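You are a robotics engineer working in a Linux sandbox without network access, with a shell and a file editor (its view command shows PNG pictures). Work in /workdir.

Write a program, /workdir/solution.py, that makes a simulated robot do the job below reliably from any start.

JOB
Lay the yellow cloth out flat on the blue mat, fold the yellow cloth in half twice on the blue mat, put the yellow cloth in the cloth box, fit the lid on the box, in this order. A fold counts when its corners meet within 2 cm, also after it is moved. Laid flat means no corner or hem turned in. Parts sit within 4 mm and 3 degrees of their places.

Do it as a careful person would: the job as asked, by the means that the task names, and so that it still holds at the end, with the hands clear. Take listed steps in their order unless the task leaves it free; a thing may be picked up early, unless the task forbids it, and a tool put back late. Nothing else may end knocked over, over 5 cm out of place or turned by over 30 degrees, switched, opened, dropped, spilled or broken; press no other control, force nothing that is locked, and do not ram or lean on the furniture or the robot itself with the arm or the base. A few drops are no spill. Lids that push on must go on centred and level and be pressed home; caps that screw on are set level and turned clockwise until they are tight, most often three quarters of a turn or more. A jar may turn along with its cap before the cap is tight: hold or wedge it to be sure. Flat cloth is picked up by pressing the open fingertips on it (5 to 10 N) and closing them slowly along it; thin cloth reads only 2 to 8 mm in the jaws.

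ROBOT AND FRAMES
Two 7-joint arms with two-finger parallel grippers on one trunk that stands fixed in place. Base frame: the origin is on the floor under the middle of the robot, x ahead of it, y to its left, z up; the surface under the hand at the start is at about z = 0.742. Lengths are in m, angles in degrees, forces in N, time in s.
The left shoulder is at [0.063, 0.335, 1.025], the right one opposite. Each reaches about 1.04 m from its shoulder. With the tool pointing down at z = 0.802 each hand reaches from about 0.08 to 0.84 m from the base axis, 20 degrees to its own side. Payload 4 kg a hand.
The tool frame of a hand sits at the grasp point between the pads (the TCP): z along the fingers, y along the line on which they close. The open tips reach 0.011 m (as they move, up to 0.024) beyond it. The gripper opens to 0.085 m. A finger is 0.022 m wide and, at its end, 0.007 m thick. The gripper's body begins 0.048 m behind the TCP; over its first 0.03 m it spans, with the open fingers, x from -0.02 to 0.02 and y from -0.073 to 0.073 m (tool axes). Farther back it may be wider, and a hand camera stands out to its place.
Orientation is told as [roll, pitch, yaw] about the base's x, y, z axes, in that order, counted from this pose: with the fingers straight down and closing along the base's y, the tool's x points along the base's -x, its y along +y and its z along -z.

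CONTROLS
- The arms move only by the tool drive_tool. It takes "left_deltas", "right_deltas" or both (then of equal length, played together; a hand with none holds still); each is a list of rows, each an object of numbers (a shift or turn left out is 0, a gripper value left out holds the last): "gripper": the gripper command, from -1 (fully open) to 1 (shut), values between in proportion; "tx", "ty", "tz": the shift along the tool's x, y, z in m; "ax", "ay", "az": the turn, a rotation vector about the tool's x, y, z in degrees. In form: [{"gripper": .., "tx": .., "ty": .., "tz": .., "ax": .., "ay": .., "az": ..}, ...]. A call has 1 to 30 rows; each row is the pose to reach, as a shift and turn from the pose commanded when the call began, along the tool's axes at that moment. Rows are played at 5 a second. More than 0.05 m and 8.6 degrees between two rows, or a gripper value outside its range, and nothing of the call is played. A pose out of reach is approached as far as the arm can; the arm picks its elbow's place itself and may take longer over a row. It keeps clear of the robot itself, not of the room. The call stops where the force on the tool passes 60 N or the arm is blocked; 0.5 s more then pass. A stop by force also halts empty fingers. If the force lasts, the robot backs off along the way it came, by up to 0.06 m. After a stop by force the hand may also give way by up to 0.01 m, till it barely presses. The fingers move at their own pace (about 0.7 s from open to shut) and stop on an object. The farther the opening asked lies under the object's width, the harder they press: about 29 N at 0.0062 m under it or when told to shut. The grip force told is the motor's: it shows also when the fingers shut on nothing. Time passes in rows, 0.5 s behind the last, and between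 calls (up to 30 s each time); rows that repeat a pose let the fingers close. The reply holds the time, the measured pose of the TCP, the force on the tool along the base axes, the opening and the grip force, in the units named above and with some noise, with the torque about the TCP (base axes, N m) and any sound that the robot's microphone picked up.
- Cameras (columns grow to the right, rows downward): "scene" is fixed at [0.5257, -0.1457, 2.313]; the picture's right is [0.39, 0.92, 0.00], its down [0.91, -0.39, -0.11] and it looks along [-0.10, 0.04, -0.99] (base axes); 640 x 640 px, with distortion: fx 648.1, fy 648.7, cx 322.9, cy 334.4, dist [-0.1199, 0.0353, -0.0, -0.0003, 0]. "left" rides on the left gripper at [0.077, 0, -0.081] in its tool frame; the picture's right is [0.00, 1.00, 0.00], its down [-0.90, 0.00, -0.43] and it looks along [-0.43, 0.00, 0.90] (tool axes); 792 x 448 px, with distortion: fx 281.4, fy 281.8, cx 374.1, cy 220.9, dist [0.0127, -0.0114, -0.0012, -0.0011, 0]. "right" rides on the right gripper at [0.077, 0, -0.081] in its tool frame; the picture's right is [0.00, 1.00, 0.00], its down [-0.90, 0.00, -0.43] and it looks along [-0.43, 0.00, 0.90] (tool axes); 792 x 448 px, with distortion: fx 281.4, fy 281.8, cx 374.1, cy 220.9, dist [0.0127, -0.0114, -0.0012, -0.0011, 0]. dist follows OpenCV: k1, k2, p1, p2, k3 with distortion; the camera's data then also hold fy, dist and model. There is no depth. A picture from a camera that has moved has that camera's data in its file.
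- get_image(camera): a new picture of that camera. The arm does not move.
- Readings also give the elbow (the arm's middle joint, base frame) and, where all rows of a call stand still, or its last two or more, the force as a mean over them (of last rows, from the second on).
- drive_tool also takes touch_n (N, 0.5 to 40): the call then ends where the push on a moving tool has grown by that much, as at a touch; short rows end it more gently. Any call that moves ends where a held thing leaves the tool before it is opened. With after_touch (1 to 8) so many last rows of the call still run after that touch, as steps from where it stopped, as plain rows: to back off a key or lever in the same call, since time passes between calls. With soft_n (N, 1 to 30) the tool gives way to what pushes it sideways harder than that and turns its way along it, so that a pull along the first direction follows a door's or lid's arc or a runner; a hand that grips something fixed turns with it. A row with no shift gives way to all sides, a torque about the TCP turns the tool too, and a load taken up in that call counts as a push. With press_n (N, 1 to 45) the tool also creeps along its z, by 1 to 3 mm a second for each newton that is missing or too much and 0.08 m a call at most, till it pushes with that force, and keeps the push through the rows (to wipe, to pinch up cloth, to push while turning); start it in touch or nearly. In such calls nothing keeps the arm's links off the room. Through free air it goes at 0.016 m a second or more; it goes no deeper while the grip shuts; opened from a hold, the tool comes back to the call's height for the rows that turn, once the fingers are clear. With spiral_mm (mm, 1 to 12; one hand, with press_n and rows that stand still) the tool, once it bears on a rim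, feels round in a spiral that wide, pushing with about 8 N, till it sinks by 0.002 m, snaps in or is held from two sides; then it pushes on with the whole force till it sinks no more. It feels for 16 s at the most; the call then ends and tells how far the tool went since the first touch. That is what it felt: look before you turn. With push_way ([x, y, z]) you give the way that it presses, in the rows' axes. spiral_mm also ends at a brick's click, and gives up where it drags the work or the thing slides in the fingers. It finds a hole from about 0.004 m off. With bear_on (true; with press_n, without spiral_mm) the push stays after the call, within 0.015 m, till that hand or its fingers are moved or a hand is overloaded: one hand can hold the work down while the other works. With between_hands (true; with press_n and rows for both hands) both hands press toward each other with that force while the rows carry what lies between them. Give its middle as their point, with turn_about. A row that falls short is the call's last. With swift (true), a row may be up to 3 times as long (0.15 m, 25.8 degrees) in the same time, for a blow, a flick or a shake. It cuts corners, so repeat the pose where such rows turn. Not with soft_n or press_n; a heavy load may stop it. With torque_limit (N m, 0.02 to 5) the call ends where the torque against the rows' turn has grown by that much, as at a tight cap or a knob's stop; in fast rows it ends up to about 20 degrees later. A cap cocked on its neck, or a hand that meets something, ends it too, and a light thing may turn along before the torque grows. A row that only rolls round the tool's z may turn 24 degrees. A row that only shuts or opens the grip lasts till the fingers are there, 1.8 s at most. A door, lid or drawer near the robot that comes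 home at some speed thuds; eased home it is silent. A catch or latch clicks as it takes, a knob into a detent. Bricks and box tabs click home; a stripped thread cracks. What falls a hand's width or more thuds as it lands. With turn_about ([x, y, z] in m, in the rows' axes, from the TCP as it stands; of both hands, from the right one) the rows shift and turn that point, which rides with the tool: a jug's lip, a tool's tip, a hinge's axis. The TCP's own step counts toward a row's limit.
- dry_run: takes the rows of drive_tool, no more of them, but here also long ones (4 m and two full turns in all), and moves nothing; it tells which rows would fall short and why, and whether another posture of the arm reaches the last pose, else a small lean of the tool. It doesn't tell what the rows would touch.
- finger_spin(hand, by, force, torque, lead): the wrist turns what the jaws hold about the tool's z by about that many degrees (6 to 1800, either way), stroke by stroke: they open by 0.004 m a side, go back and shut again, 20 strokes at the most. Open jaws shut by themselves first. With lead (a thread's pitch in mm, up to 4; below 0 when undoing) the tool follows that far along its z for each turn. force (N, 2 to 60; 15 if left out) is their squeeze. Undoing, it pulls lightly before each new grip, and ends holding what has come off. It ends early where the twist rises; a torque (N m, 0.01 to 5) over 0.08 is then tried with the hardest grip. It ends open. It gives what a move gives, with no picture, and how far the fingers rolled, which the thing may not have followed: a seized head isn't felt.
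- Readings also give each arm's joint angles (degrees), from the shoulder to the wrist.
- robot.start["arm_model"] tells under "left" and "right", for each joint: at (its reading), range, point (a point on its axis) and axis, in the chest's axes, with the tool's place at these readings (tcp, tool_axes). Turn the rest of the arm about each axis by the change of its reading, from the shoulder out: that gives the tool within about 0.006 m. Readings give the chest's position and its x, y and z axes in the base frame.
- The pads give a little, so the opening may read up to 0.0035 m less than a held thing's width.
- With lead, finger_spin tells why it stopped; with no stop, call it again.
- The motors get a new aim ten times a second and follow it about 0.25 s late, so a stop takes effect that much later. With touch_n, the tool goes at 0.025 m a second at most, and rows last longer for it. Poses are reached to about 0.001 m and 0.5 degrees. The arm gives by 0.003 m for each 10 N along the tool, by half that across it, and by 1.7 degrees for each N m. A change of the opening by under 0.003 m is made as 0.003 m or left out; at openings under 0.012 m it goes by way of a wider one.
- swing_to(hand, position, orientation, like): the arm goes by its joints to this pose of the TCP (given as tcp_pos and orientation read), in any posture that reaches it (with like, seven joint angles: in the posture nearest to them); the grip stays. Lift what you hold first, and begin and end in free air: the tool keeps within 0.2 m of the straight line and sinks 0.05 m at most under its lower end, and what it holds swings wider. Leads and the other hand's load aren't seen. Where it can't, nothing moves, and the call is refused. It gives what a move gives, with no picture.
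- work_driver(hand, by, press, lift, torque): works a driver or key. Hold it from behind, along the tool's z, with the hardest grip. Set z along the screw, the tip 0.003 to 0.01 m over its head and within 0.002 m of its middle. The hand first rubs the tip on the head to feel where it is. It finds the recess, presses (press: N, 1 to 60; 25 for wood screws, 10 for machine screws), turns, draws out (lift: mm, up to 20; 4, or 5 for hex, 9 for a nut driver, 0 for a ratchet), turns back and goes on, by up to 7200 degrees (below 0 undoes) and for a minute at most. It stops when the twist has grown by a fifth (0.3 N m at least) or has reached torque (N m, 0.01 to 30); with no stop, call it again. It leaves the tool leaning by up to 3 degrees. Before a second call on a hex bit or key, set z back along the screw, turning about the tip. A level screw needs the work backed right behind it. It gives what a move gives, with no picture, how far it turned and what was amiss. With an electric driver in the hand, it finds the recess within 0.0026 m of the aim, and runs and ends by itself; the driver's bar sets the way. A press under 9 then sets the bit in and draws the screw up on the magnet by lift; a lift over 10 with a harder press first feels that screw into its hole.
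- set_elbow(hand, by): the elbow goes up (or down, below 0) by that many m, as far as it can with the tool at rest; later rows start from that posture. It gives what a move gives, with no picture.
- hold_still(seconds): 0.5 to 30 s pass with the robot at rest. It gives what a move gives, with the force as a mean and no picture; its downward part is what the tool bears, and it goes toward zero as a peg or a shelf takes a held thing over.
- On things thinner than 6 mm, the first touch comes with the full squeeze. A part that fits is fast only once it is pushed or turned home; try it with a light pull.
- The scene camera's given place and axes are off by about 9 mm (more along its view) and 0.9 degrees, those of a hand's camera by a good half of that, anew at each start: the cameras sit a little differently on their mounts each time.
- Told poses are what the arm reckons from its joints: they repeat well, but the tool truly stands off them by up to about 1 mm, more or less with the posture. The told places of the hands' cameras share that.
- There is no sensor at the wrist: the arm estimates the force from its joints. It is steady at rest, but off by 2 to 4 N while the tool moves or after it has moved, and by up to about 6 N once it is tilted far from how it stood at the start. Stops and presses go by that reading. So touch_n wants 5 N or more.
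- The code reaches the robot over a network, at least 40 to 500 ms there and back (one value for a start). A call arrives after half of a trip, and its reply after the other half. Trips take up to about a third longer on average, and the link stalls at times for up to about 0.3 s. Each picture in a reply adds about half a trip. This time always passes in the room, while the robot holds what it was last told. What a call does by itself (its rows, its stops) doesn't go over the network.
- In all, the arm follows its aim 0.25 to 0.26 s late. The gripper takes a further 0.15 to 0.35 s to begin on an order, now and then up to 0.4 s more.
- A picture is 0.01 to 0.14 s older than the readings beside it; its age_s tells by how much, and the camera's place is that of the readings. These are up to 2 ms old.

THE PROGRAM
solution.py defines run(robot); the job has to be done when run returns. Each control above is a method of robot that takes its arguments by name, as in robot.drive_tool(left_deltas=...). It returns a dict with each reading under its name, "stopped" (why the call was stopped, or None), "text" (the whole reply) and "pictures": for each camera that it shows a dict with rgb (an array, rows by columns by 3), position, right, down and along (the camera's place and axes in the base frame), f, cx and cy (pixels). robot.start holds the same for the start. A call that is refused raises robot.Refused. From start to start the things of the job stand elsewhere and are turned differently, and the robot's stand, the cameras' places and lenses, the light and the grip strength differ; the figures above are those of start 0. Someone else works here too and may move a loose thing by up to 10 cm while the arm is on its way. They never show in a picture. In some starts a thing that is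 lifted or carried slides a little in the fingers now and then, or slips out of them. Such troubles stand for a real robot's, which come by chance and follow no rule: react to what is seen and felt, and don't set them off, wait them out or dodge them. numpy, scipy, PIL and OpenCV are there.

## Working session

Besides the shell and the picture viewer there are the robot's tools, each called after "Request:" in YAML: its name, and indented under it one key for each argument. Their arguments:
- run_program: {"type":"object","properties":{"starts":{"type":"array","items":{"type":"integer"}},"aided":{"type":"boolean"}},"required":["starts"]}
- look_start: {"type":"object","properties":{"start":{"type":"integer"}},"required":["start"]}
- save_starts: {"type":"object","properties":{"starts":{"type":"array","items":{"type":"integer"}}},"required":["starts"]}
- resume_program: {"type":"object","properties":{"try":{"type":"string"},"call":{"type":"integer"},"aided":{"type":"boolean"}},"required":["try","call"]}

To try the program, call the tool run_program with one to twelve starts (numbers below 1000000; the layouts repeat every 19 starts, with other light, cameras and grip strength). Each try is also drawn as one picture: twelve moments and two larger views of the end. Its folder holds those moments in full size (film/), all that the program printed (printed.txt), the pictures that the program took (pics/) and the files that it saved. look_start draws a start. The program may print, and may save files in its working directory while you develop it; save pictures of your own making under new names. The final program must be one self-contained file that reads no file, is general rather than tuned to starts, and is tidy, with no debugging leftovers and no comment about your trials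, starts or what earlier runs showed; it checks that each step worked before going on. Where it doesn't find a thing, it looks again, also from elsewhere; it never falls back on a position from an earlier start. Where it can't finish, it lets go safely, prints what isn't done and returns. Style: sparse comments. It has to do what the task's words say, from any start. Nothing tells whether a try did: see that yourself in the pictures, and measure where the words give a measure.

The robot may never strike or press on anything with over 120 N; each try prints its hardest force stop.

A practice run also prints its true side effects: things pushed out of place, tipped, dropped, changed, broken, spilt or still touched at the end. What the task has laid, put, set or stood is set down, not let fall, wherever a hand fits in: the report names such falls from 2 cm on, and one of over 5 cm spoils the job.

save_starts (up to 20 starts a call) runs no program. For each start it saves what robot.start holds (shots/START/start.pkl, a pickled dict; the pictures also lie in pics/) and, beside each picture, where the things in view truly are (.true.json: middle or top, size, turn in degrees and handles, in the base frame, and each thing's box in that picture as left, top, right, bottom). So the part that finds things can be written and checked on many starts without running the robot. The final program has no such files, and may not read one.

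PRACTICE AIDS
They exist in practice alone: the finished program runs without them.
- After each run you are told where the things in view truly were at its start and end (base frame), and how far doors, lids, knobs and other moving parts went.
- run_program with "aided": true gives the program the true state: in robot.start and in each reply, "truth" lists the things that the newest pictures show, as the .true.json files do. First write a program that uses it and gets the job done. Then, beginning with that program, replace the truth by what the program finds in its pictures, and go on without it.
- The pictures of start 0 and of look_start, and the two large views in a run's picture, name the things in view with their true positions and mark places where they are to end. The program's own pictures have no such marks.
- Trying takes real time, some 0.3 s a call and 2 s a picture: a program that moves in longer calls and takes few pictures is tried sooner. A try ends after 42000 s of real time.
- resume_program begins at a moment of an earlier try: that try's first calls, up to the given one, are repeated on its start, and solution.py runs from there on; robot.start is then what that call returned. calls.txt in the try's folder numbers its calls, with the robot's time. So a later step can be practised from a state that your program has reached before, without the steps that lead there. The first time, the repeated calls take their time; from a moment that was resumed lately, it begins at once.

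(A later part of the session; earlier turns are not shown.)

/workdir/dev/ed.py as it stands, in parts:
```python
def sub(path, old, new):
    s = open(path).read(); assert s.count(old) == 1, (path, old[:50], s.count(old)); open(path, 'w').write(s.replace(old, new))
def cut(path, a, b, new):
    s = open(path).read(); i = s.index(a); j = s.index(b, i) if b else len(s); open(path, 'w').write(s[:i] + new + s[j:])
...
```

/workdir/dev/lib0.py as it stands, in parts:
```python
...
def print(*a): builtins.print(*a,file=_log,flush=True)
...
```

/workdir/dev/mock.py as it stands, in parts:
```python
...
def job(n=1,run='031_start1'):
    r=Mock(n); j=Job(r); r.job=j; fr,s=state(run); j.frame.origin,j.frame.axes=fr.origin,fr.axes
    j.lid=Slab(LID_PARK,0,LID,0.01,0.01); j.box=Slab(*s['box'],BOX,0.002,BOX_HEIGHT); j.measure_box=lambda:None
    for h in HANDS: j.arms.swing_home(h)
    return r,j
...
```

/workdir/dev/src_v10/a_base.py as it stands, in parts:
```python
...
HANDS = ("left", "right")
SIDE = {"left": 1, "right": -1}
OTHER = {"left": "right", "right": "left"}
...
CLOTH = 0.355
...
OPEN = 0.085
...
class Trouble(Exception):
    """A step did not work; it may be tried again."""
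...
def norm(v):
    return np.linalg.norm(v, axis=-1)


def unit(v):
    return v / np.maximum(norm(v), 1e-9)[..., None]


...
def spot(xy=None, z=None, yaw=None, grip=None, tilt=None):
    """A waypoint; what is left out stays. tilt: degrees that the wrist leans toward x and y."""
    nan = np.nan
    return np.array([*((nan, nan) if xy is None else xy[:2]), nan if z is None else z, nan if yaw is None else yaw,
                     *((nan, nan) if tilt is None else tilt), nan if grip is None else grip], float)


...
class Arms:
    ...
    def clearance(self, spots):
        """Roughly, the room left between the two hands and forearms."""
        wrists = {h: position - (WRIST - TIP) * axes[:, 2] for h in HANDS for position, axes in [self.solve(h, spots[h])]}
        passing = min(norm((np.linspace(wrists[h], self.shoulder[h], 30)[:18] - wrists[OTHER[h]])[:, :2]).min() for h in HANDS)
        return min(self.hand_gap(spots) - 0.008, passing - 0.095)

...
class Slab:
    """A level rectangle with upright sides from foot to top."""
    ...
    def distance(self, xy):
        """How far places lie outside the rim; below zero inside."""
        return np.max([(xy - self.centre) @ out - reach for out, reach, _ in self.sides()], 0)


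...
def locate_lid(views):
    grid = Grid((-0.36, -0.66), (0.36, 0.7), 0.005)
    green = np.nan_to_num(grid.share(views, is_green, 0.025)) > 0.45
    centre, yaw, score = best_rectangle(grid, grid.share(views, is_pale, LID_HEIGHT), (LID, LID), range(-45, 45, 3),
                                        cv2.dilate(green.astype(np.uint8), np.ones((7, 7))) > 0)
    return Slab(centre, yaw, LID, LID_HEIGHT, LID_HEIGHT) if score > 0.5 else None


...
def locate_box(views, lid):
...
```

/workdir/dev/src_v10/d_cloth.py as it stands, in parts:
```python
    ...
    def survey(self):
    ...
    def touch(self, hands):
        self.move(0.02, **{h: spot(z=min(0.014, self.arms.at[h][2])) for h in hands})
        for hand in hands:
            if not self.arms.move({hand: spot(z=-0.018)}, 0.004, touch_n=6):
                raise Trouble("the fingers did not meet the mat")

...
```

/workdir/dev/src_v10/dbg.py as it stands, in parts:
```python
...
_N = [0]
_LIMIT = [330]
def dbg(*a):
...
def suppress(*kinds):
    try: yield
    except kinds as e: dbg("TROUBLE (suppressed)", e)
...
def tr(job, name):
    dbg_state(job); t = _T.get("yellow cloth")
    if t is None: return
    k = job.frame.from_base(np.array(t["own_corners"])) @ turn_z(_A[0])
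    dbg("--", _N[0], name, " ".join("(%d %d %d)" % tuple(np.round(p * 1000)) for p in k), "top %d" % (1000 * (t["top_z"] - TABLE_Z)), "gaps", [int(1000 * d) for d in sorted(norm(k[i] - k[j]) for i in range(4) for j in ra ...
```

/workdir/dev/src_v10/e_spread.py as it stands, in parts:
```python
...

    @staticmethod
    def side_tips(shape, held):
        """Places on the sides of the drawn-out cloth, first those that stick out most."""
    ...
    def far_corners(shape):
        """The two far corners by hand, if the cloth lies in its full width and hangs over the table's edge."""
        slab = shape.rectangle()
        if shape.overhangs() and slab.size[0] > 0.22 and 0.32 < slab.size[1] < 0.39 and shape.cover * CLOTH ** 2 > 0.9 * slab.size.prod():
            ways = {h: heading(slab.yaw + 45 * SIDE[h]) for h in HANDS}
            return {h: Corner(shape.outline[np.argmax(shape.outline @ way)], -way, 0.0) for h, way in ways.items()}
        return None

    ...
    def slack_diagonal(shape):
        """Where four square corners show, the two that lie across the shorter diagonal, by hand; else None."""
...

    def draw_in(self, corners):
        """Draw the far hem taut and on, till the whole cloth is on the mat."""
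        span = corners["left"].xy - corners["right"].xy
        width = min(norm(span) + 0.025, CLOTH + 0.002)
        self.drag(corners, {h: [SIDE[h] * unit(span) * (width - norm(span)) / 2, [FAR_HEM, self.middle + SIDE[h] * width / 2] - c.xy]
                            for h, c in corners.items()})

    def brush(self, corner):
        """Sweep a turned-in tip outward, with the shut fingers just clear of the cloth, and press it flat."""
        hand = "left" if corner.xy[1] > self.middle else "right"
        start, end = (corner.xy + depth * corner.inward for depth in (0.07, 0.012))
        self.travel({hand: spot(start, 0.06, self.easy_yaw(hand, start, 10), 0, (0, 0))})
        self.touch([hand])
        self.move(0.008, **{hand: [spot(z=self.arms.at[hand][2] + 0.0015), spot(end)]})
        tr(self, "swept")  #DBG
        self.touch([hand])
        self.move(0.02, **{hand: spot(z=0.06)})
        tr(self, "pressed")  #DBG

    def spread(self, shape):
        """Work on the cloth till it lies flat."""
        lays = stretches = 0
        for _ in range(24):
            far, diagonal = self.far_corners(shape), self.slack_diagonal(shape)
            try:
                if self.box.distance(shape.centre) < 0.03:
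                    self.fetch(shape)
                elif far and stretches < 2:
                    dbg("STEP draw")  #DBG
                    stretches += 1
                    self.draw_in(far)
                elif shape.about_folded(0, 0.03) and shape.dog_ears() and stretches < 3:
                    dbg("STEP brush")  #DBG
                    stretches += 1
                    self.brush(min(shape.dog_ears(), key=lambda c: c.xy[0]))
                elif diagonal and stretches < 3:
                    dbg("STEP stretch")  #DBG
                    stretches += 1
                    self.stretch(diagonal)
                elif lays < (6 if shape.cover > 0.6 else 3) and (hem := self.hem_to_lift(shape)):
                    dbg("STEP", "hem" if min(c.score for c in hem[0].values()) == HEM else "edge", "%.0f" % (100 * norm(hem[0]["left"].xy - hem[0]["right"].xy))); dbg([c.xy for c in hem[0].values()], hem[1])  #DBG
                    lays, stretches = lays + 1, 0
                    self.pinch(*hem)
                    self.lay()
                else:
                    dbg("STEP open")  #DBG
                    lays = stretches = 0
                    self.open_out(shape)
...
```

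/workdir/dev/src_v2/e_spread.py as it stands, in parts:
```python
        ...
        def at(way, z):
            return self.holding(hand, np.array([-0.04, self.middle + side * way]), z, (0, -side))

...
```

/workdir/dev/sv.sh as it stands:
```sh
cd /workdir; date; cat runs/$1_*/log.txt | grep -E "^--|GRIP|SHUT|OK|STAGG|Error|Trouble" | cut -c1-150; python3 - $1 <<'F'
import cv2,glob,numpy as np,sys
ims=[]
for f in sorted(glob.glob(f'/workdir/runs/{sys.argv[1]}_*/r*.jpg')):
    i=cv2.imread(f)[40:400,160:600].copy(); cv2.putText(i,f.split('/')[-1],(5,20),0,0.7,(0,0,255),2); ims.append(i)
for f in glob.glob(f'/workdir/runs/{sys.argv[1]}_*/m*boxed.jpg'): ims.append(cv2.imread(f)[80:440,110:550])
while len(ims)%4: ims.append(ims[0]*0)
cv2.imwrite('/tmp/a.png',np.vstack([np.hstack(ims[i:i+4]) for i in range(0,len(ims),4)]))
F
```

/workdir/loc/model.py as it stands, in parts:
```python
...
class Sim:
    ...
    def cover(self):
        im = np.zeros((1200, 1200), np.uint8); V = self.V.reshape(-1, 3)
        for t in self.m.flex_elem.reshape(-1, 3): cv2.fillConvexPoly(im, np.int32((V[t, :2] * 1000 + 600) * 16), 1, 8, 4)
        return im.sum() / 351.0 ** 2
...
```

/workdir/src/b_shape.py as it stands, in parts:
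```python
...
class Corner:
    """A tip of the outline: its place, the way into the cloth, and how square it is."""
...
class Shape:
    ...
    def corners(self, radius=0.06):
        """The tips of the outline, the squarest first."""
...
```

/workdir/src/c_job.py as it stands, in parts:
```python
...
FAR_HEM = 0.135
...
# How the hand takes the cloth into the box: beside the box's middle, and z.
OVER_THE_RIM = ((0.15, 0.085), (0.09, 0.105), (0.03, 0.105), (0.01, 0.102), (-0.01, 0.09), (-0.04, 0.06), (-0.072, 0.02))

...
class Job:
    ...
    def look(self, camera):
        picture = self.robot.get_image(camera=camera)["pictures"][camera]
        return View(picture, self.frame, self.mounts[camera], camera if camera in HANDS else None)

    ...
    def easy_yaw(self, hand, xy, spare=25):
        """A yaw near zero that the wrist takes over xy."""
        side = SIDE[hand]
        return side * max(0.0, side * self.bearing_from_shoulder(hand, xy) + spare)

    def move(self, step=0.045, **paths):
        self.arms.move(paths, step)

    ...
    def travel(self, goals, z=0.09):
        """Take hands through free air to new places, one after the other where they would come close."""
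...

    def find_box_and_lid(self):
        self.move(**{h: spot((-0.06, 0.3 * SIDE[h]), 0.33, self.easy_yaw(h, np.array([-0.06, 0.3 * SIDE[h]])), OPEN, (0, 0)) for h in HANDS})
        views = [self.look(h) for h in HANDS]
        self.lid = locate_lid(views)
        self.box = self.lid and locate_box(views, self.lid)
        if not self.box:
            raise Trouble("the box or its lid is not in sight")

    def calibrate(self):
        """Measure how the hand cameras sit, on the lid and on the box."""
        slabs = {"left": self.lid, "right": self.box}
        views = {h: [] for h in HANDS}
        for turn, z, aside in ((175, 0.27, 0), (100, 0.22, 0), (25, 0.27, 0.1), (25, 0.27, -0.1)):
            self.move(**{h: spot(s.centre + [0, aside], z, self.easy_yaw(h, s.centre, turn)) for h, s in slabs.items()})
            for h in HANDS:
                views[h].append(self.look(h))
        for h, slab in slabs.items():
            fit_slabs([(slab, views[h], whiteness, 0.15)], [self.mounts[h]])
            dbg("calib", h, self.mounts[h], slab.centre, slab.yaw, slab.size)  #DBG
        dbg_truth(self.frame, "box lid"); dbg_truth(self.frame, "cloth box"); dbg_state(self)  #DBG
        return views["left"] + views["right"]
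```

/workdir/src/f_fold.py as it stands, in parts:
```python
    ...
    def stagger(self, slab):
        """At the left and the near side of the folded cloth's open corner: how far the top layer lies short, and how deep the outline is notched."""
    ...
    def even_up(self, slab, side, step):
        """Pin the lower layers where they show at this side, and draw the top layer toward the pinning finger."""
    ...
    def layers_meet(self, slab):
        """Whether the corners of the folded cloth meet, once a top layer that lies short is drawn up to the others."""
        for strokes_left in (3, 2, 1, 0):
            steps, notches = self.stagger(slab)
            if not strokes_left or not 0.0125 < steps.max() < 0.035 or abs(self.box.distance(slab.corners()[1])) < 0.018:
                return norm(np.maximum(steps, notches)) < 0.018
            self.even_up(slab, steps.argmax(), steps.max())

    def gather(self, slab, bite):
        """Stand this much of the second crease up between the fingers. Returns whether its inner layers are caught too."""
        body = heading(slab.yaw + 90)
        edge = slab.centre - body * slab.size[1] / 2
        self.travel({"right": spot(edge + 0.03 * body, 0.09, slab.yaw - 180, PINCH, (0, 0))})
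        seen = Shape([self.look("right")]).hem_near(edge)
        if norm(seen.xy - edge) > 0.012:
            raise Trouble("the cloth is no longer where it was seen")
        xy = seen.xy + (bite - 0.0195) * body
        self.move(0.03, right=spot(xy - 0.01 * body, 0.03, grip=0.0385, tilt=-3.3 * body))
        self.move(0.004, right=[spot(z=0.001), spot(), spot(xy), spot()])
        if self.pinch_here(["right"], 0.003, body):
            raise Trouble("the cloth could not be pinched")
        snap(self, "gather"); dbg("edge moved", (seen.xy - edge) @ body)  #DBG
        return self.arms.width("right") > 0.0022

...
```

```bash
cd /workdir && bash dev/sv.sh 101; grep "edge moved" runs/101_*/log.txt
```

```text
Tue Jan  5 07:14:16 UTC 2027
-- 166 first (-95 85 6) (-95 77 1) (-104 87 2) (-105 86 4) top 25 gaps [13, 13]
SHUT r:3.6/9
GRIP 0 r:2.8/7
GRIP 1 r:2.4/41
-- 176 gather (-92 75 6) (-94 77 1) (-103 87 2) (-103 85 6) top 38 gaps [4, 5, 13, 13, 15, 16]
-- 177 drawn (-107 -7 6) (-107 -5 1) (-115 5 2) (-116 3 5) top 59 gaps [14, 15]
-- 178 drawn (-124 -269 10) (-126 -270 5) (-127 -253 6) (-128 -253 11) top 43 gaps [17, 17]
-- 182 released (-124 -256 10) (-126 -257 5) (-127 -239 6) (-127 -240 11) top 28 gaps [17, 17]
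-- 183 end (-124 -256 10) (-126 -257 5) (-127 -239 6) (-127 -240 11) top 28 gaps [5, 5, 15, 16, 17, 17]
edge moved -0.0008
```

View /tmp/a.png

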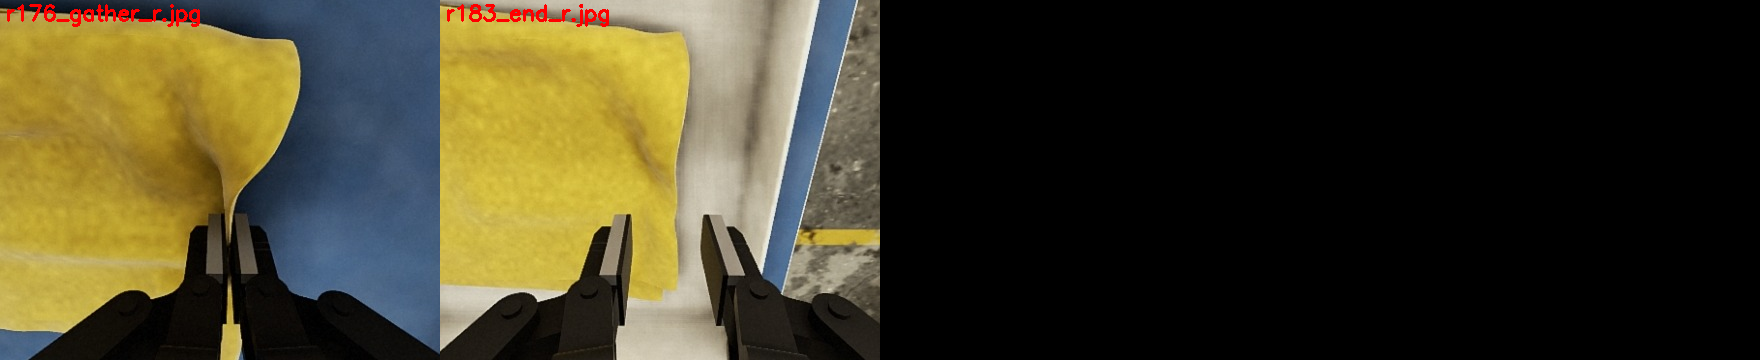

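```bash
cd /workdir && sed -i 's/(-0.072, 0.02))/(-0.078, 0.02))/' src/c_job.py && grep -E "STEP|survey cover|TROUBLE|MISS|WHOLE|^gap" runs/098_start82/log.txt | cut -c1-90; python3 - <<'F'
import cv2,glob,numpy as np
ims=[]
for f in sorted(glob.glob('/workdir/runs/098_start82/m*survey.jpg')):
    i=cv2.imread(f); i=cv2.resize(i[:,:i.shape[1]//2],None,fx=0.45,fy=0.45); cv2.putText(i,f.split('/')[-1][:4],(5,20),0,0.7,(0,0,255),2); ims.append(i)
while len(ims)%5: ims.append(ims[0]*0)
cv2.imwrite('/tmp/a.png',np.vstack([np.hstack(ims[i:i+5]) for i in range(0,len(ims),5)]))
F
```

```text
[38] survey cover 0.268 rect 0.234x0.182 yaw 0 misfit 0.045 corners [([0.114, 0.056], -139
STEP open
gap 0.2452 {'left': np.float64(45.0), 'right': np.float64(-112.97793419849141)}
WHOLE 0.63 1.00
[72] survey cover 0.663 rect 0.292x0.312 yaw 2 misfit 0.051 corners [([0.06, 0.198], -133,
STEP edge 26
gap 0.1942 {'left': np.float64(0.13369281454302495), 'right': np.float64(-83.3446168908021
[91] survey cover 0.639 rect 0.293x0.290 yaw 3 misfit 0.029 corners [([0.062, 0.2], -131, 
STEP edge 28
gap 0.2546 {'left': np.float64(89.67371774577967), 'right': np.float64(-87.21767727512184)
WHOLE 0.95 1.00
[112] survey cover 0.540 rect 0.246x0.284 yaw 0 misfit 0.012 corners [([-0.002, 0.188], -1
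STEP edge 27
gap 0.2314 {'left': np.float64(90.18891851841659), 'right': np.float64(-84.51594639179447)
[131] survey cover 0.726 rect 0.311x0.309 yaw 0 misfit 0.036 corners [([-0.218, 0.18], -47
STEP hem 28
gap 0.2351 {'left': np.float64(88.16334555703352), 'right': np.float64(-91.54815769897795)
[150] survey cover 0.732 rect 0.311x0.307 yaw 3 misfit 0.019 corners [([0.091, 0.188], -13
STEP edge 28
gap 0.2441 {'left': np.float64(89.53789874727008), 'right': np.float64(-84.00200811322406)
WHOLE 1.00 1.00
[171] survey cover 0.623 rect 0.259x0.310 yaw 0 misfit 0.013 corners [([0.003, 0.19], -132
STEP edge 32
gap 0.2746 {'left': np.float64(90.8389130113951), 'right': np.float64(-91.2131818905083)}
WHOLE 0.99 0.91
[193] survey cover 0.562 rect 0.248x0.296 yaw -3 misfit 0.014 corners [([0.001, 0.182], -1
STEP open
gap 0.354 {'left': np.float64(45.0), 'right': np.float64(-104.52002972167158)}
WHOLE 0.14 1.00
[229] survey cover 0.669 rect 0.287x0.350 yaw -23 misfit 0.104 corners [([-0.062, -0.192],
STEP edge 35
gap 0.3074 {'left': np.float64(92.56524758727124), 'right': np.float64(-93.30631796972253)
WHOLE 1.00 0.78
[250] survey cover 0.688 rect 0.254x0.352 yaw 0 misfit 0.043 corners [([0.003, 0.22], -132
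STEP draw
[259] survey cover 0.988 rect 0.355x0.356 yaw -1 misfit 0.030 corners [([-0.226, -0.138], 
STEP brush
[269] survey cover 0.981 rect 0.356x0.355 yaw -1 misfit 0.029 corners [([-0.196, -0.166], 
STEP brush
[279] survey cover 0.928 rect 0.344x0.356 yaw 0 misfit 0.040 corners [([-0.146, -0.216], 4
STEP edge 35
gap 0.2751 {'left': np.float64(90.19868332158353), 'right': np.float64(1.8556803212820228)
WHOLE 1.00 0.63
[300] survey cover 0.772 rect 0.291x0.353 yaw 6 misfit 0.030 corners [([0.011, 0.234], -12
STEP draw
[309] survey cover 0.991 rect 0.356x0.356 yaw -1 misfit 0.025 corners [([-0.226, -0.144], 
STEP brush
[319] survey cover 0.980 rect 0.354x0.356 yaw -2 misfit 0.029 corners [([-0.216, -0.152], 
STEP brush
[329] survey cover 0.979 rect 0.355x0.355 yaw -2 misfit 0.027 corners [([-0.19, -0.178], 4
STEP edge 35
```

View /tmp/a.png

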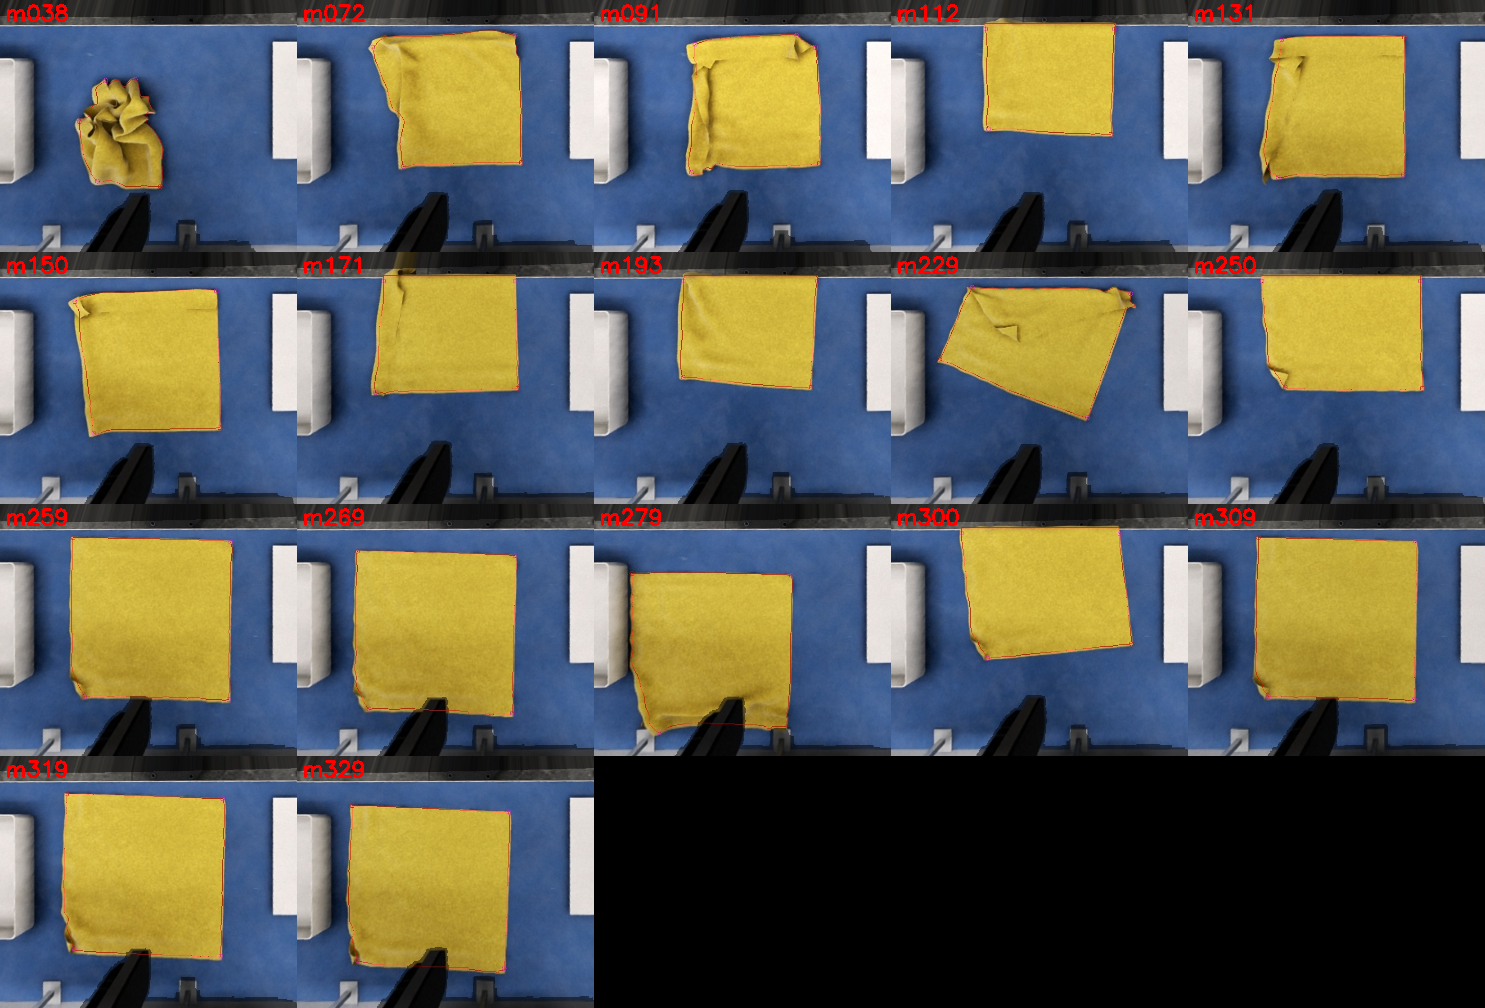

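```bash
cd /workdir && python3 - <<'F'
import re,glob
for d in sorted(glob.glob('/workdir/runs/089_*')+glob.glob('/workdir/runs/09[278]_*')):
    L=open(d+'/log.txt').read(); out=[]
    for m in re.finditer(r'^STEP (\w+ ?\w*)|^gap (\S+)',L,re.M):
        out.append(m[2][2:4] if m[2] else {'the first':' F1','the second':' F2','putting the':' ST'}.get(m[1],' '+m[1][0]))
    print(d[-11:-8],d[-2:],''.join(out))
F
```

```text
089 40  o o26 o28 e30 d F1 F2 ST o28 h28 d F1 F2 e31 e31 e31 o28 e
089 41  o27 o35 e24 e28 e29 d F1 F2 ST
089 42  o21 e24 d F1 F2 ST h17 o29 e29 d F1 F2 o34 e26 h24 e25 d e
089 43  o29 e25 o31 o26 o22 e41 h17 h27 e31 d F1 F2 e31 e28 d F1 F2 o
089 44  o32 e27 o33 d b F1 F2 ST
089 45  o24 e30 d b F1 F2 ST
089 46  o36 e29 d F1 F2 o o o o29 h16 o29 o19 h18 e26 d b F1 F2
089 47  o23 e25 d F1 F2 e30 e30 d F1 F2 ST o22 o21 o30 e27 e27 e26
089 48  o28 e25 d F1 F2 ST
089 49  o30 e30 d F1 F2 ST
089 50  o20 e25 d F1 F2 ST o31 e26 h33 e16 o26 e30 d F1 F2 ST
089 51  o36 e24 e16 e28 o29 h h27 e19 o35 h14 o27 d s s e30 d F1 F2
092 52  o26 d F1 F2 ST o30 o29 o27 e31
092 53  o20 h19 e25 d e30 d F1 F2 ST
092 54  o30 e25 d F1 F2 ST
092 55  o26 h18 e19 e28 h25 d F1 F2 ST
092 56  o35 o28 h17 e30 d b F1 F2 ST
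092 57  o28 e29 d F1 F2 e31 e30 d F1 F2 ST
092 58  o34 e29 d F1 F2 ST
092 59  o o29 h25 d b F1 F2 ST o30 e30 d b
092 61  o18 e30 d F1 F2 ST o35 o20 h16 h
092 63  o34 e24 e27 h25 d F1 F2 ST
092 65  o25 e30 d F1 F2 ST o36 e31 h27 h
092 67  o31 e30 d F1 F2 ST
097 68  o32 e30 d F1 F2 ST
097 69  o24 o30 e31 d F1 F2 ST
097 70  o24 h h h o22 e30 d F1 F2 ST
097 71  o32 e24 o30 e30 d F1 F2 ST
097 72 
097 73  o31 e30 d F1 F2 ST
097 74  o26 h24 e27 h19 e29 d F1 F2 ST
097 75  o29 o22 h
097 76  o23 e20 e30 d F1 F2 ST
097 77  o28 e30 d F1 F2 ST
097 78  o o34 h36 e29 d b F1 F2 ST
097 79  o24 h17 o34 e31 d b F1 F2 e30 e31 h29 d b e30 d b F1
098 72  o30 h25 e28 d s s e30 d F1 F2 ST o33 o
098 75  o37 e28 e30 d e30 d F1 F2 e31 e30 d s s e30 d F1
098 80  o20 e29 d b F1 F2 ST
098 81  o26 e27 d F1 F2 ST
098 82  o24 e19 e25 e23 h23 e24 e27 o35 e30 d b b e27 d b b e
098 83  o33 e27 d F1 F2 o19 o34 h26 d b b e30 d b
098 84  o30 e31 d F1 F2 ST
098 85  o25 e30 d F1 F2 ST
098 86  o37 e29 d F1 F2 ST o27 h14 e29 d F1 F2
098 87  o29 e30 d F1 F2 ST o25 h14 e26 e19 e30 d F1
098 88  o31 e25 e27 d s s e30 d F1 F2 ST
098 89  o22 h19 e28 d F1 F2 ST
```

```bash
cd /workdir && python3 - <<'F'
import re,glob
for d in sorted(glob.glob('/workdir/runs/0[6-8]?_*')):
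    try: L=open(d+'/log.txt').read(); out=[]
    except: continue
    for m in re.finditer(r'^STEP (\w+ ?\w*)',L,re.M):
        out.append({'the first':' F1','the second':' F2','putting the':' ST'}.get(m[1],' '+m[1][:2]))
    s=''.join(out)
    if ' st' in s: print(d[-11:],s)
import cv2,numpy as np
ims=[]
for r in ('089_start51','098_start72','098_start75','098_start88'):
    L=open(f'/workdir/runs/{r}/log.txt').read()
    i=L.index('STEP stretch'); ns=[re.findall(r'^\[(\d+)\] survey cover(.{48})',L[:i],re.M)[-1]]+re.findall(r'^\[(\d+)\] survey cover(.{48})',L[i:],re.M)[:2]; print(r,ns)
    for n,_ in ns[::2]:
        im=cv2.imread(f'/workdir/runs/{r}/m{int(n):03d}_survey.jpg'); ims.append(cv2.resize(im[:,:im.shape[1]//2],None,fx=0.55,fy=0.55))
cv2.imwrite('/tmp/a.png',np.vstack([np.hstack(ims[i:i+4]) for i in range(0,len(ims),4)]))
F
```

```text
064_start11  op he he ed op he st st ed dr F1 F2 ST pa he he ed dr F1 F2
083_start19  op ed ed ed dr F1 F2 op ed ed dr st st F1 F2 op
089_start51  op ed ed ed op he he ed op he op dr st st ed dr F1 F2
089_start51 [('352', ' 0.952 rect 0.355x0.354 yaw 0 misfit 0.033 corne'), ('361', ' 0.901 rect 0.346x0.338 yaw -1 misfit 0.020 corn'), ('370', ' 0.956 rect 0.354x0.353 yaw 0 misfit 0.029 corne')]
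098_start72 [('128', ' 0.929 rect 0.358x0.334 yaw 2 misfit 0.019 corne'), ('137', ' 0.878 rect 0.351x0.331 yaw -1 misfit 0.020 corn'), ('146', ' 0.925 rect 0.356x0.339 yaw 1 misfit 0.018 corne')]
098_start75 [('270', ' 0.990 rect 0.358x0.358 yaw 0 misfit 0.017 corne'), ('279', ' 0.984 rect 0.356x0.356 yaw 0 misfit 0.015 corne'), ('288', ' 0.986 rect 0.356x0.358 yaw 0 misfit 0.016 corne')]
098_start88 [('128', ' 0.950 rect 0.358x0.352 yaw 0 misfit 0.031 corne'), ('137', ' 0.892 rect 0.346x0.338 yaw -0 misfit 0.022 corn'), ('146', ' 0.952 rect 0.356x0.353 yaw 0 misfit 0.030 corne')]
```

View /tmp/a.png

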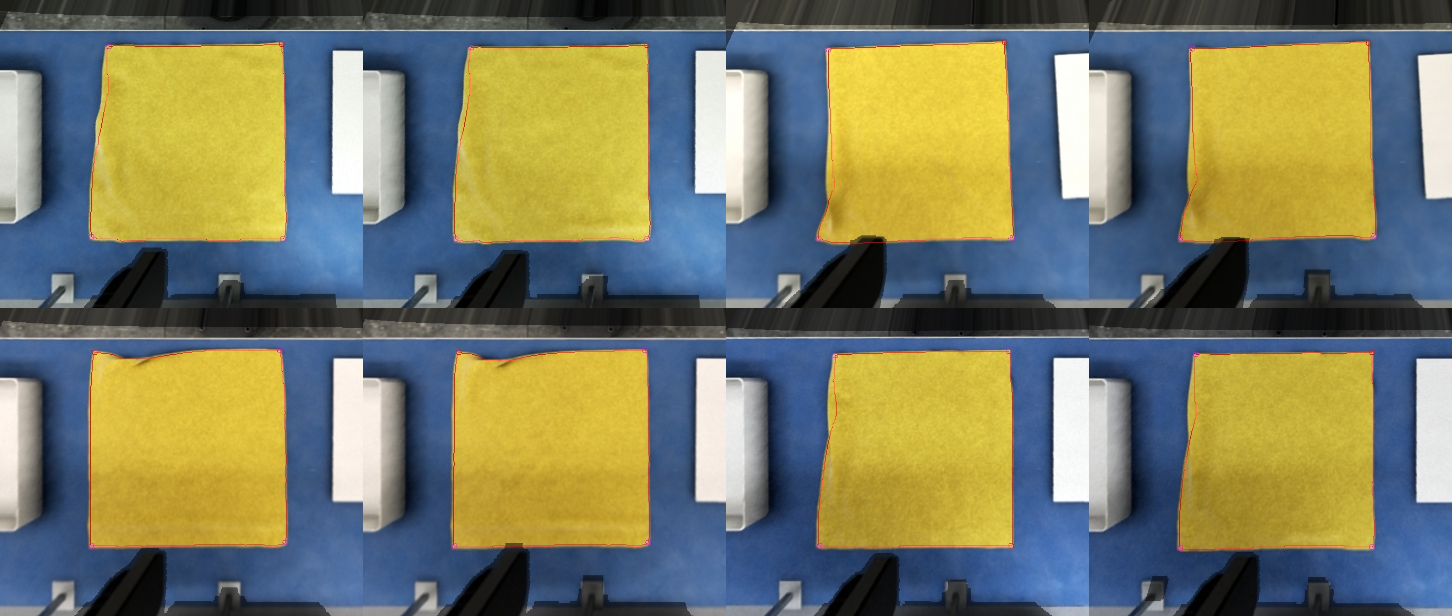

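```bash
cd /workdir && python3 - <<'F'
import sys; sys.path.insert(0,'dev')
from ed import *
cut(E,'    @staticmethod\n    def slack_diagonal','    def spread(self','''    def draw_in(self, corners):
        """Press the shut fingertips on the far corners and draw their hem taut and on, till the whole cloth is on the mat."""
        span = corners["left"].xy - corners["right"].xy
        width = min(norm(span) + 0.025, CLOTH + 0.002)
        places = {h: c.xy + 0.026 * c.inward for h, c in corners.items()}
        self.set_fingertips(places)
        self.move(0.01, **{h: [spot(z=self.arms.at[h][2] - 0.0012), spot(xy + SIDE[h] * unit(span) * (width - norm(span)) / 2),
                               spot(xy + [FAR_HEM, self.middle + SIDE[h] * width / 2] - corners[h].xy), spot()] for h, xy in places.items()})
        self.move(0.02, **{h: spot(z=0.06) for h in HANDS})

    def set_fingertips(self, places):
        self.travel({h: spot(xy, 0.06, self.easy_yaw(h, xy, 10), 0, (0, 0)) for h, xy in places.items()})
        self.touch(places)

    def brush(self, corner):
        """Pin the cloth, sweep a turned-in tip outward with the shut fingers just clear of it, and press it flat."""
        hand = "left" if corner.inward[1] < 0 else "right"
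        pin = corner.xy + 0.25 * corner.inward - [0, 0.08 * SIDE[hand]]
        self.set_fingertips({OTHER[hand]: pin, hand: corner.xy + 0.07 * corner.inward})
        self.move(0.008, **{hand: [spot(z=self.arms.at[hand][2] + 0.0015), spot(corner.xy + 0.012 * corner.inward)]})
        tr(self, "swept")  #DBG
        self.touch([hand])
        tr(self, "pressed")  #DBG
        self.move(0.02, **{h: spot(z=0.06) for h in HANDS})

''')
sub(E,'far, diagonal = self.far_corners(shape), self.slack_diagonal(shape)\n            try:','try:')
sub(E,'elif far and stretches < 2:','elif stretches < 2 and (far := self.far_corners(shape)):')
cut(E,'                elif diagonal and','                elif lays <','')
sub(E,'range(24)','range(40)')
sub(E,'(6 if shape.cover','(5 if shape.cover')
s=open(E).read().replace('stretches','strokes'); open(E,'w').write(s)
cut(C,'    def find_box_and_lid','    def calibrate','''    def find_box_and_lid(self):
        for x, aside in ((-0.06, 0.3), (-0.1, 0.38), (-0.02, 0.2)):
            places = {h: np.array([x, aside * SIDE[h]]) for h in HANDS}
            self.move(**{h: spot(xy, 0.33, self.easy_yaw(h, xy), OPEN, (0, 0)) for h, xy in places.items()})
            views = [self.look(h) for h in HANDS]
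            self.lid = locate_lid(views)
            self.box = self.lid and locate_box(views, self.lid)
            if self.box:
                return
        raise Trouble("the box or its lid is not in sight")

''')
cut(F,'        for strokes_left in','\n    def gather','''        for strokes_left in (3, 2, 1, 0):
            with suppress(Trouble):
                steps, notches = self.stagger(slab)
                if not strokes_left or not 0.0125 < steps.max() < 0.035 or abs(self.box.distance(slab.corners()[1])) < 0.018:
                    return norm(np.maximum(steps, notches)) < 0.018
                self.even_up(slab, steps.argmax(), steps.max())
        return False
''')
F
sed -n '/def far_corners/,$p' src/e_spread.py; cat dev/mock.py | head -70
```

```text
    def far_corners(shape):
        """The two far corners by hand, if the cloth lies in its full width and hangs over the table's edge."""
        slab = shape.rectangle()
        if shape.overhangs() and slab.size[0] > 0.22 and 0.32 < slab.size[1] < 0.39 and shape.cover * CLOTH ** 2 > 0.9 * slab.size.prod():
            ways = {h: heading(slab.yaw + 45 * SIDE[h]) for h in HANDS}
            return {h: Corner(shape.outline[np.argmax(shape.outline @ way)], -way, 0.0) for h, way in ways.items()}
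        return None

    def draw_in(self, corners):
        """Press the shut fingertips on the far corners and draw their hem taut and on, till the whole cloth is on the mat."""
        span = corners["left"].xy - corners["right"].xy
        width = min(norm(span) + 0.025, CLOTH + 0.002)
        places = {h: c.xy + 0.026 * c.inward for h, c in corners.items()}
        self.set_fingertips(places)
        self.move(0.01, **{h: [spot(z=self.arms.at[h][2] - 0.0012), spot(xy + SIDE[h] * unit(span) * (width - norm(span)) / 2),
                               spot(xy + [FAR_HEM, self.middle + SIDE[h] * width / 2] - corners[h].xy), spot()] for h, xy in places.items()})
        self.move(0.02, **{h: spot(z=0.06) for h in HANDS})

    def set_fingertips(self, places):
        self.travel({h: spot(xy, 0.06, self.easy_yaw(h, xy, 10), 0, (0, 0)) for h, xy in places.items()})
        self.touch(places)

    def brush(self, corner):
        """Pin the cloth, sweep a turned-in tip outward with the shut fingers just clear of it, and press it flat."""
        hand = "left" if corner.inward[1] < 0 else "right"
        pin = corner.xy + 0.25 * corner.inward - [0, 0.08 * SIDE[hand]]
        self.set_fingertips({OTHER[hand]: pin, hand: corner.xy + 0.07 * corner.inward})
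        self.move(0.008, **{hand: [spot(z=self.arms.at[hand][2] + 0.0015), spot(corner.xy + 0.012 * corner.inward)]})
        tr(self, "swept")  #DBG
        self.touch([hand])
        tr(self, "pressed")  #DBG
        self.move(0.02, **{h: spot(z=0.06) for h in HANDS})

    def spread(self, shape):
        """Work on the cloth till it lies flat."""
        lays = strokes = 0
        for _ in range(40):
            try:
                if self.box.distance(shape.centre) < 0.03:
                    self.fetch(shape)
                elif strokes < 2 and (far := self.far_corners(shape)):
                    dbg("STEP draw")  #DBG
                    strokes += 1
                    self.draw_in(far)
                elif shape.about_folded(0, 0.03) and shape.dog_ears() and strokes < 3:
                    dbg("STEP brush")  #DBG
                    strokes += 1
                    self.brush(min(shape.dog_ears(), key=lambda c: c.xy[0]))
                elif lays < (5 if shape.cover > 0.6 else 3) and (hem := self.hem_to_lift(shape)):
                    dbg("STEP", "hem" if min(c.score for c in hem[0].values()) == HEM else "edge", "%.0f" % (100 * norm(hem[0]["left"].xy - hem[0]["right"].xy))); dbg([c.xy for c in hem[0].values()], hem[1])  #DBG
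                    lays, strokes = lays + 1, 0
                    self.pinch(*hem)
                    self.lay()
                else:
                    dbg("STEP open")  #DBG
                    lays = strokes = 0
                    self.open_out(shape)
            except Trouble:
                dbg("TROUBLE", _sys.exc_info()[1])  #DBG
                self.let_go()
            shape = self.survey()
            if shape.folded(0):
                return shape
        raise Trouble("the cloth does not lie flat")
# smoke test with a kinematic robot and drawn pictures of a flat polygon
import sys; sys.path.insert(0,'/workdir/dev')
import off; from off import *
import pickle, traceback
class Refused(Exception): pass
class Mock:
    Refused=Refused
    def __init__(s,n):
        s.start=pickle.load(open(f'/workdir/shots/{n}/start.pkl','rb')); s.r=dict(s.start); s.calls=0
    def pose(s,h): return np.array(s.r[h+'_tcp_pos'],float),Rotation.from_euler('xyz',s.r[h+'_orientation'],degrees=True).as_matrix()@DOWN
    def put(s,h,p,R): s.r[h+'_tcp_pos']=p; s.r[h+'_orientation']=Rotation.from_matrix(R@DOWN).as_euler('xyz',degrees=True)
    def drive_tool(s,**k):
        s.calls+=1; s.r['stopped']=None; s.r['text']=''
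        for h in HANDS:
            rows=k.get(h+'_deltas')
            if not rows: continue
            assert len(rows)<=30
            p,R=s.pose(h); lp,lR=p,R
            for row in rows:
                v=np.array([row.get(x,0) for x in ('tx','ty','tz','ax','ay','az')]); assert np.isfinite(v).all()
                q,Q=p+R@v[:3],R@Rotation.from_rotvec(v[3:],degrees=True).as_matrix()
                if norm(q-lp)>0.05 or Rotation.from_matrix(lR.T@Q).magnitude()>np.radians(8.6): raise Refused('row too long')
                lp,lR=q,Q; s.put(h,q,Q)
                if 'gripper' in row: s.r[h+'_grip_width']=max(0.004,(1-row['gripper'])/2*OPEN)
                if 'touch_n' in k and (q+TIP*Q[:,2])[2]<TABLE_Z: s.r['stopped']='as was asked'; break
        return dict(s.r)
    def hold_still(s,**k): return dict(s.r)
    def swing_to(s,hand,position,orientation,like): s.r[hand+'_tcp_pos']=position; s.r[hand+'_orientation']=orientation; return dict(s.r)
    def get_image(s,camera):
        p,R=s.pose(camera); pic=dict(s.start['pictures'][camera])
        pic.update(position=p+R@[0.077,0,-0.081],right=R@[0,1,0],down=R@[-0.9026,0,-0.4305],along=R@[-0.4305,0,0.9026],dist=np.zeros(5))
        v=View(pic,s.job.frame,np.zeros(6)); u,w=np.meshgrid(np.arange(792),np.arange(448))
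        xy=v.land(np.stack([(u-v.centre[0])/v.focal[0],(w-v.centre[1])/v.focal[1],u*0+1],-1),0)
        m=np.zeros((1400,1400),np.uint8); cv2.fillPoly(m,[np.int32(s.poly*1000+700)],1)
        ins=cv2.remap(m,np.float32(xy*1000+700),None,cv2.INTER_NEAREST)>0
        pic['rgb']=np.where(ins[...,None],[200,170,40],[40,70,130]); return {'pictures':{camera:pic}}
def job(n=1,run='031_start1'):
    r=Mock(n); j=Job(r); r.job=j; fr,s=state(run); j.frame.origin,j.frame.axes=fr.origin,fr.axes
    j.lid=Slab(LID_PARK,0,LID,0.01,0.01); j.box=Slab(*s['box'],BOX,0.002,BOX_HEIGHT); j.measure_box=lambda:None
    for h in HANDS: j.arms.swing_home(h)
    return r,j
if __name__=='__main__':
    sq=lambda c,yaw,size: Slab(c,yaw,size,0,0).corners()
    for name,poly,f in (('spread',sq((-0.03,0.03),10,0.33),lambda j:j.spread(j.survey())),('spread2',sq((-0.03,0.03),40,(0.15,0.3)),lambda j:j.open_out(j.survey())),
        ('fetch',sq((-0.05,-0.34),0,0.18),lambda j:j.fetch(j.survey())),('f1',sq((-0.03,0.03),3,0.35),lambda j:j.fold_once(j.survey().rectangle())),
        ('f2',sq((-0.03,0.03),20,(0.178,0.35)),lambda j:j.fold_again(j.survey().rectangle())),('stow',sq((-0.03,0.03),20,0.178),lambda j:j.stow(j.survey().rectangle())),('w',sq((0,0),0,0.2),lambda j:(j.let_go(),j.stand_clear()))):
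        r,j=job(); r.poly=poly
        try: f(j); print(name,'ok',r.calls)
        except Trouble as t: print(name,'trouble',t,r.calls); j.let_go()
        except Exception: print(name); traceback.print_exc()
```

```bash
cd /workdir && cat > /tmp/t.py <<'F'
import sys; sys.path.insert(0,'/workdir/dev')
from mock import *
for s in (68,69,70,71,73,74,76,77,78,79):
    out=[]
    for k in range(4):
        r,j=job(s%19,f'097_start{s}'); sl=Slab((-0.043,j.middle),0,0.355,0,0); r.poly=sl.corners(); j.survey()
        c=Corner(sl.corners()[k],unit(sl.centre-sl.corners()[k]),1)
        keep=j.touch; cl=[]
        def t(h): cl.append(j.arms.clearance(j.arms.at)); keep(h)
        j.touch=t
        try: j.brush(c); out.append(round(cl[0]*1000))
        except Trouble as e: out.append(str(e))
    print(s,out)
F
python3 /tmp/t.py; timeout 400 python3 dev/mock.py; sed -i 's/_LIMIT = \[330\]/_LIMIT = [620]/' src/dbg.py; python3 build.py
```

```text
68 [92, 92, 92, 92]
69 [91, 92, 92, 92]
70 [92, 92, 92, 92]
71 [92, 92, 92, 92]
73 [92, 92, 92, 92]
74 [92, 92, 92, 92]
76 [92, 92, 92, 92]
77 [92, 92, 92, 92]
78 [92, 92, 92, 92]
79 [92, 92, 92, 92]
spread trouble the cloth does not lie flat 725
spread2 ok 31
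fetch ok 9
f1 ok 14
f2 trouble the lower layer does not show 55
stow ok 16
w ok 7
1639 lines
```

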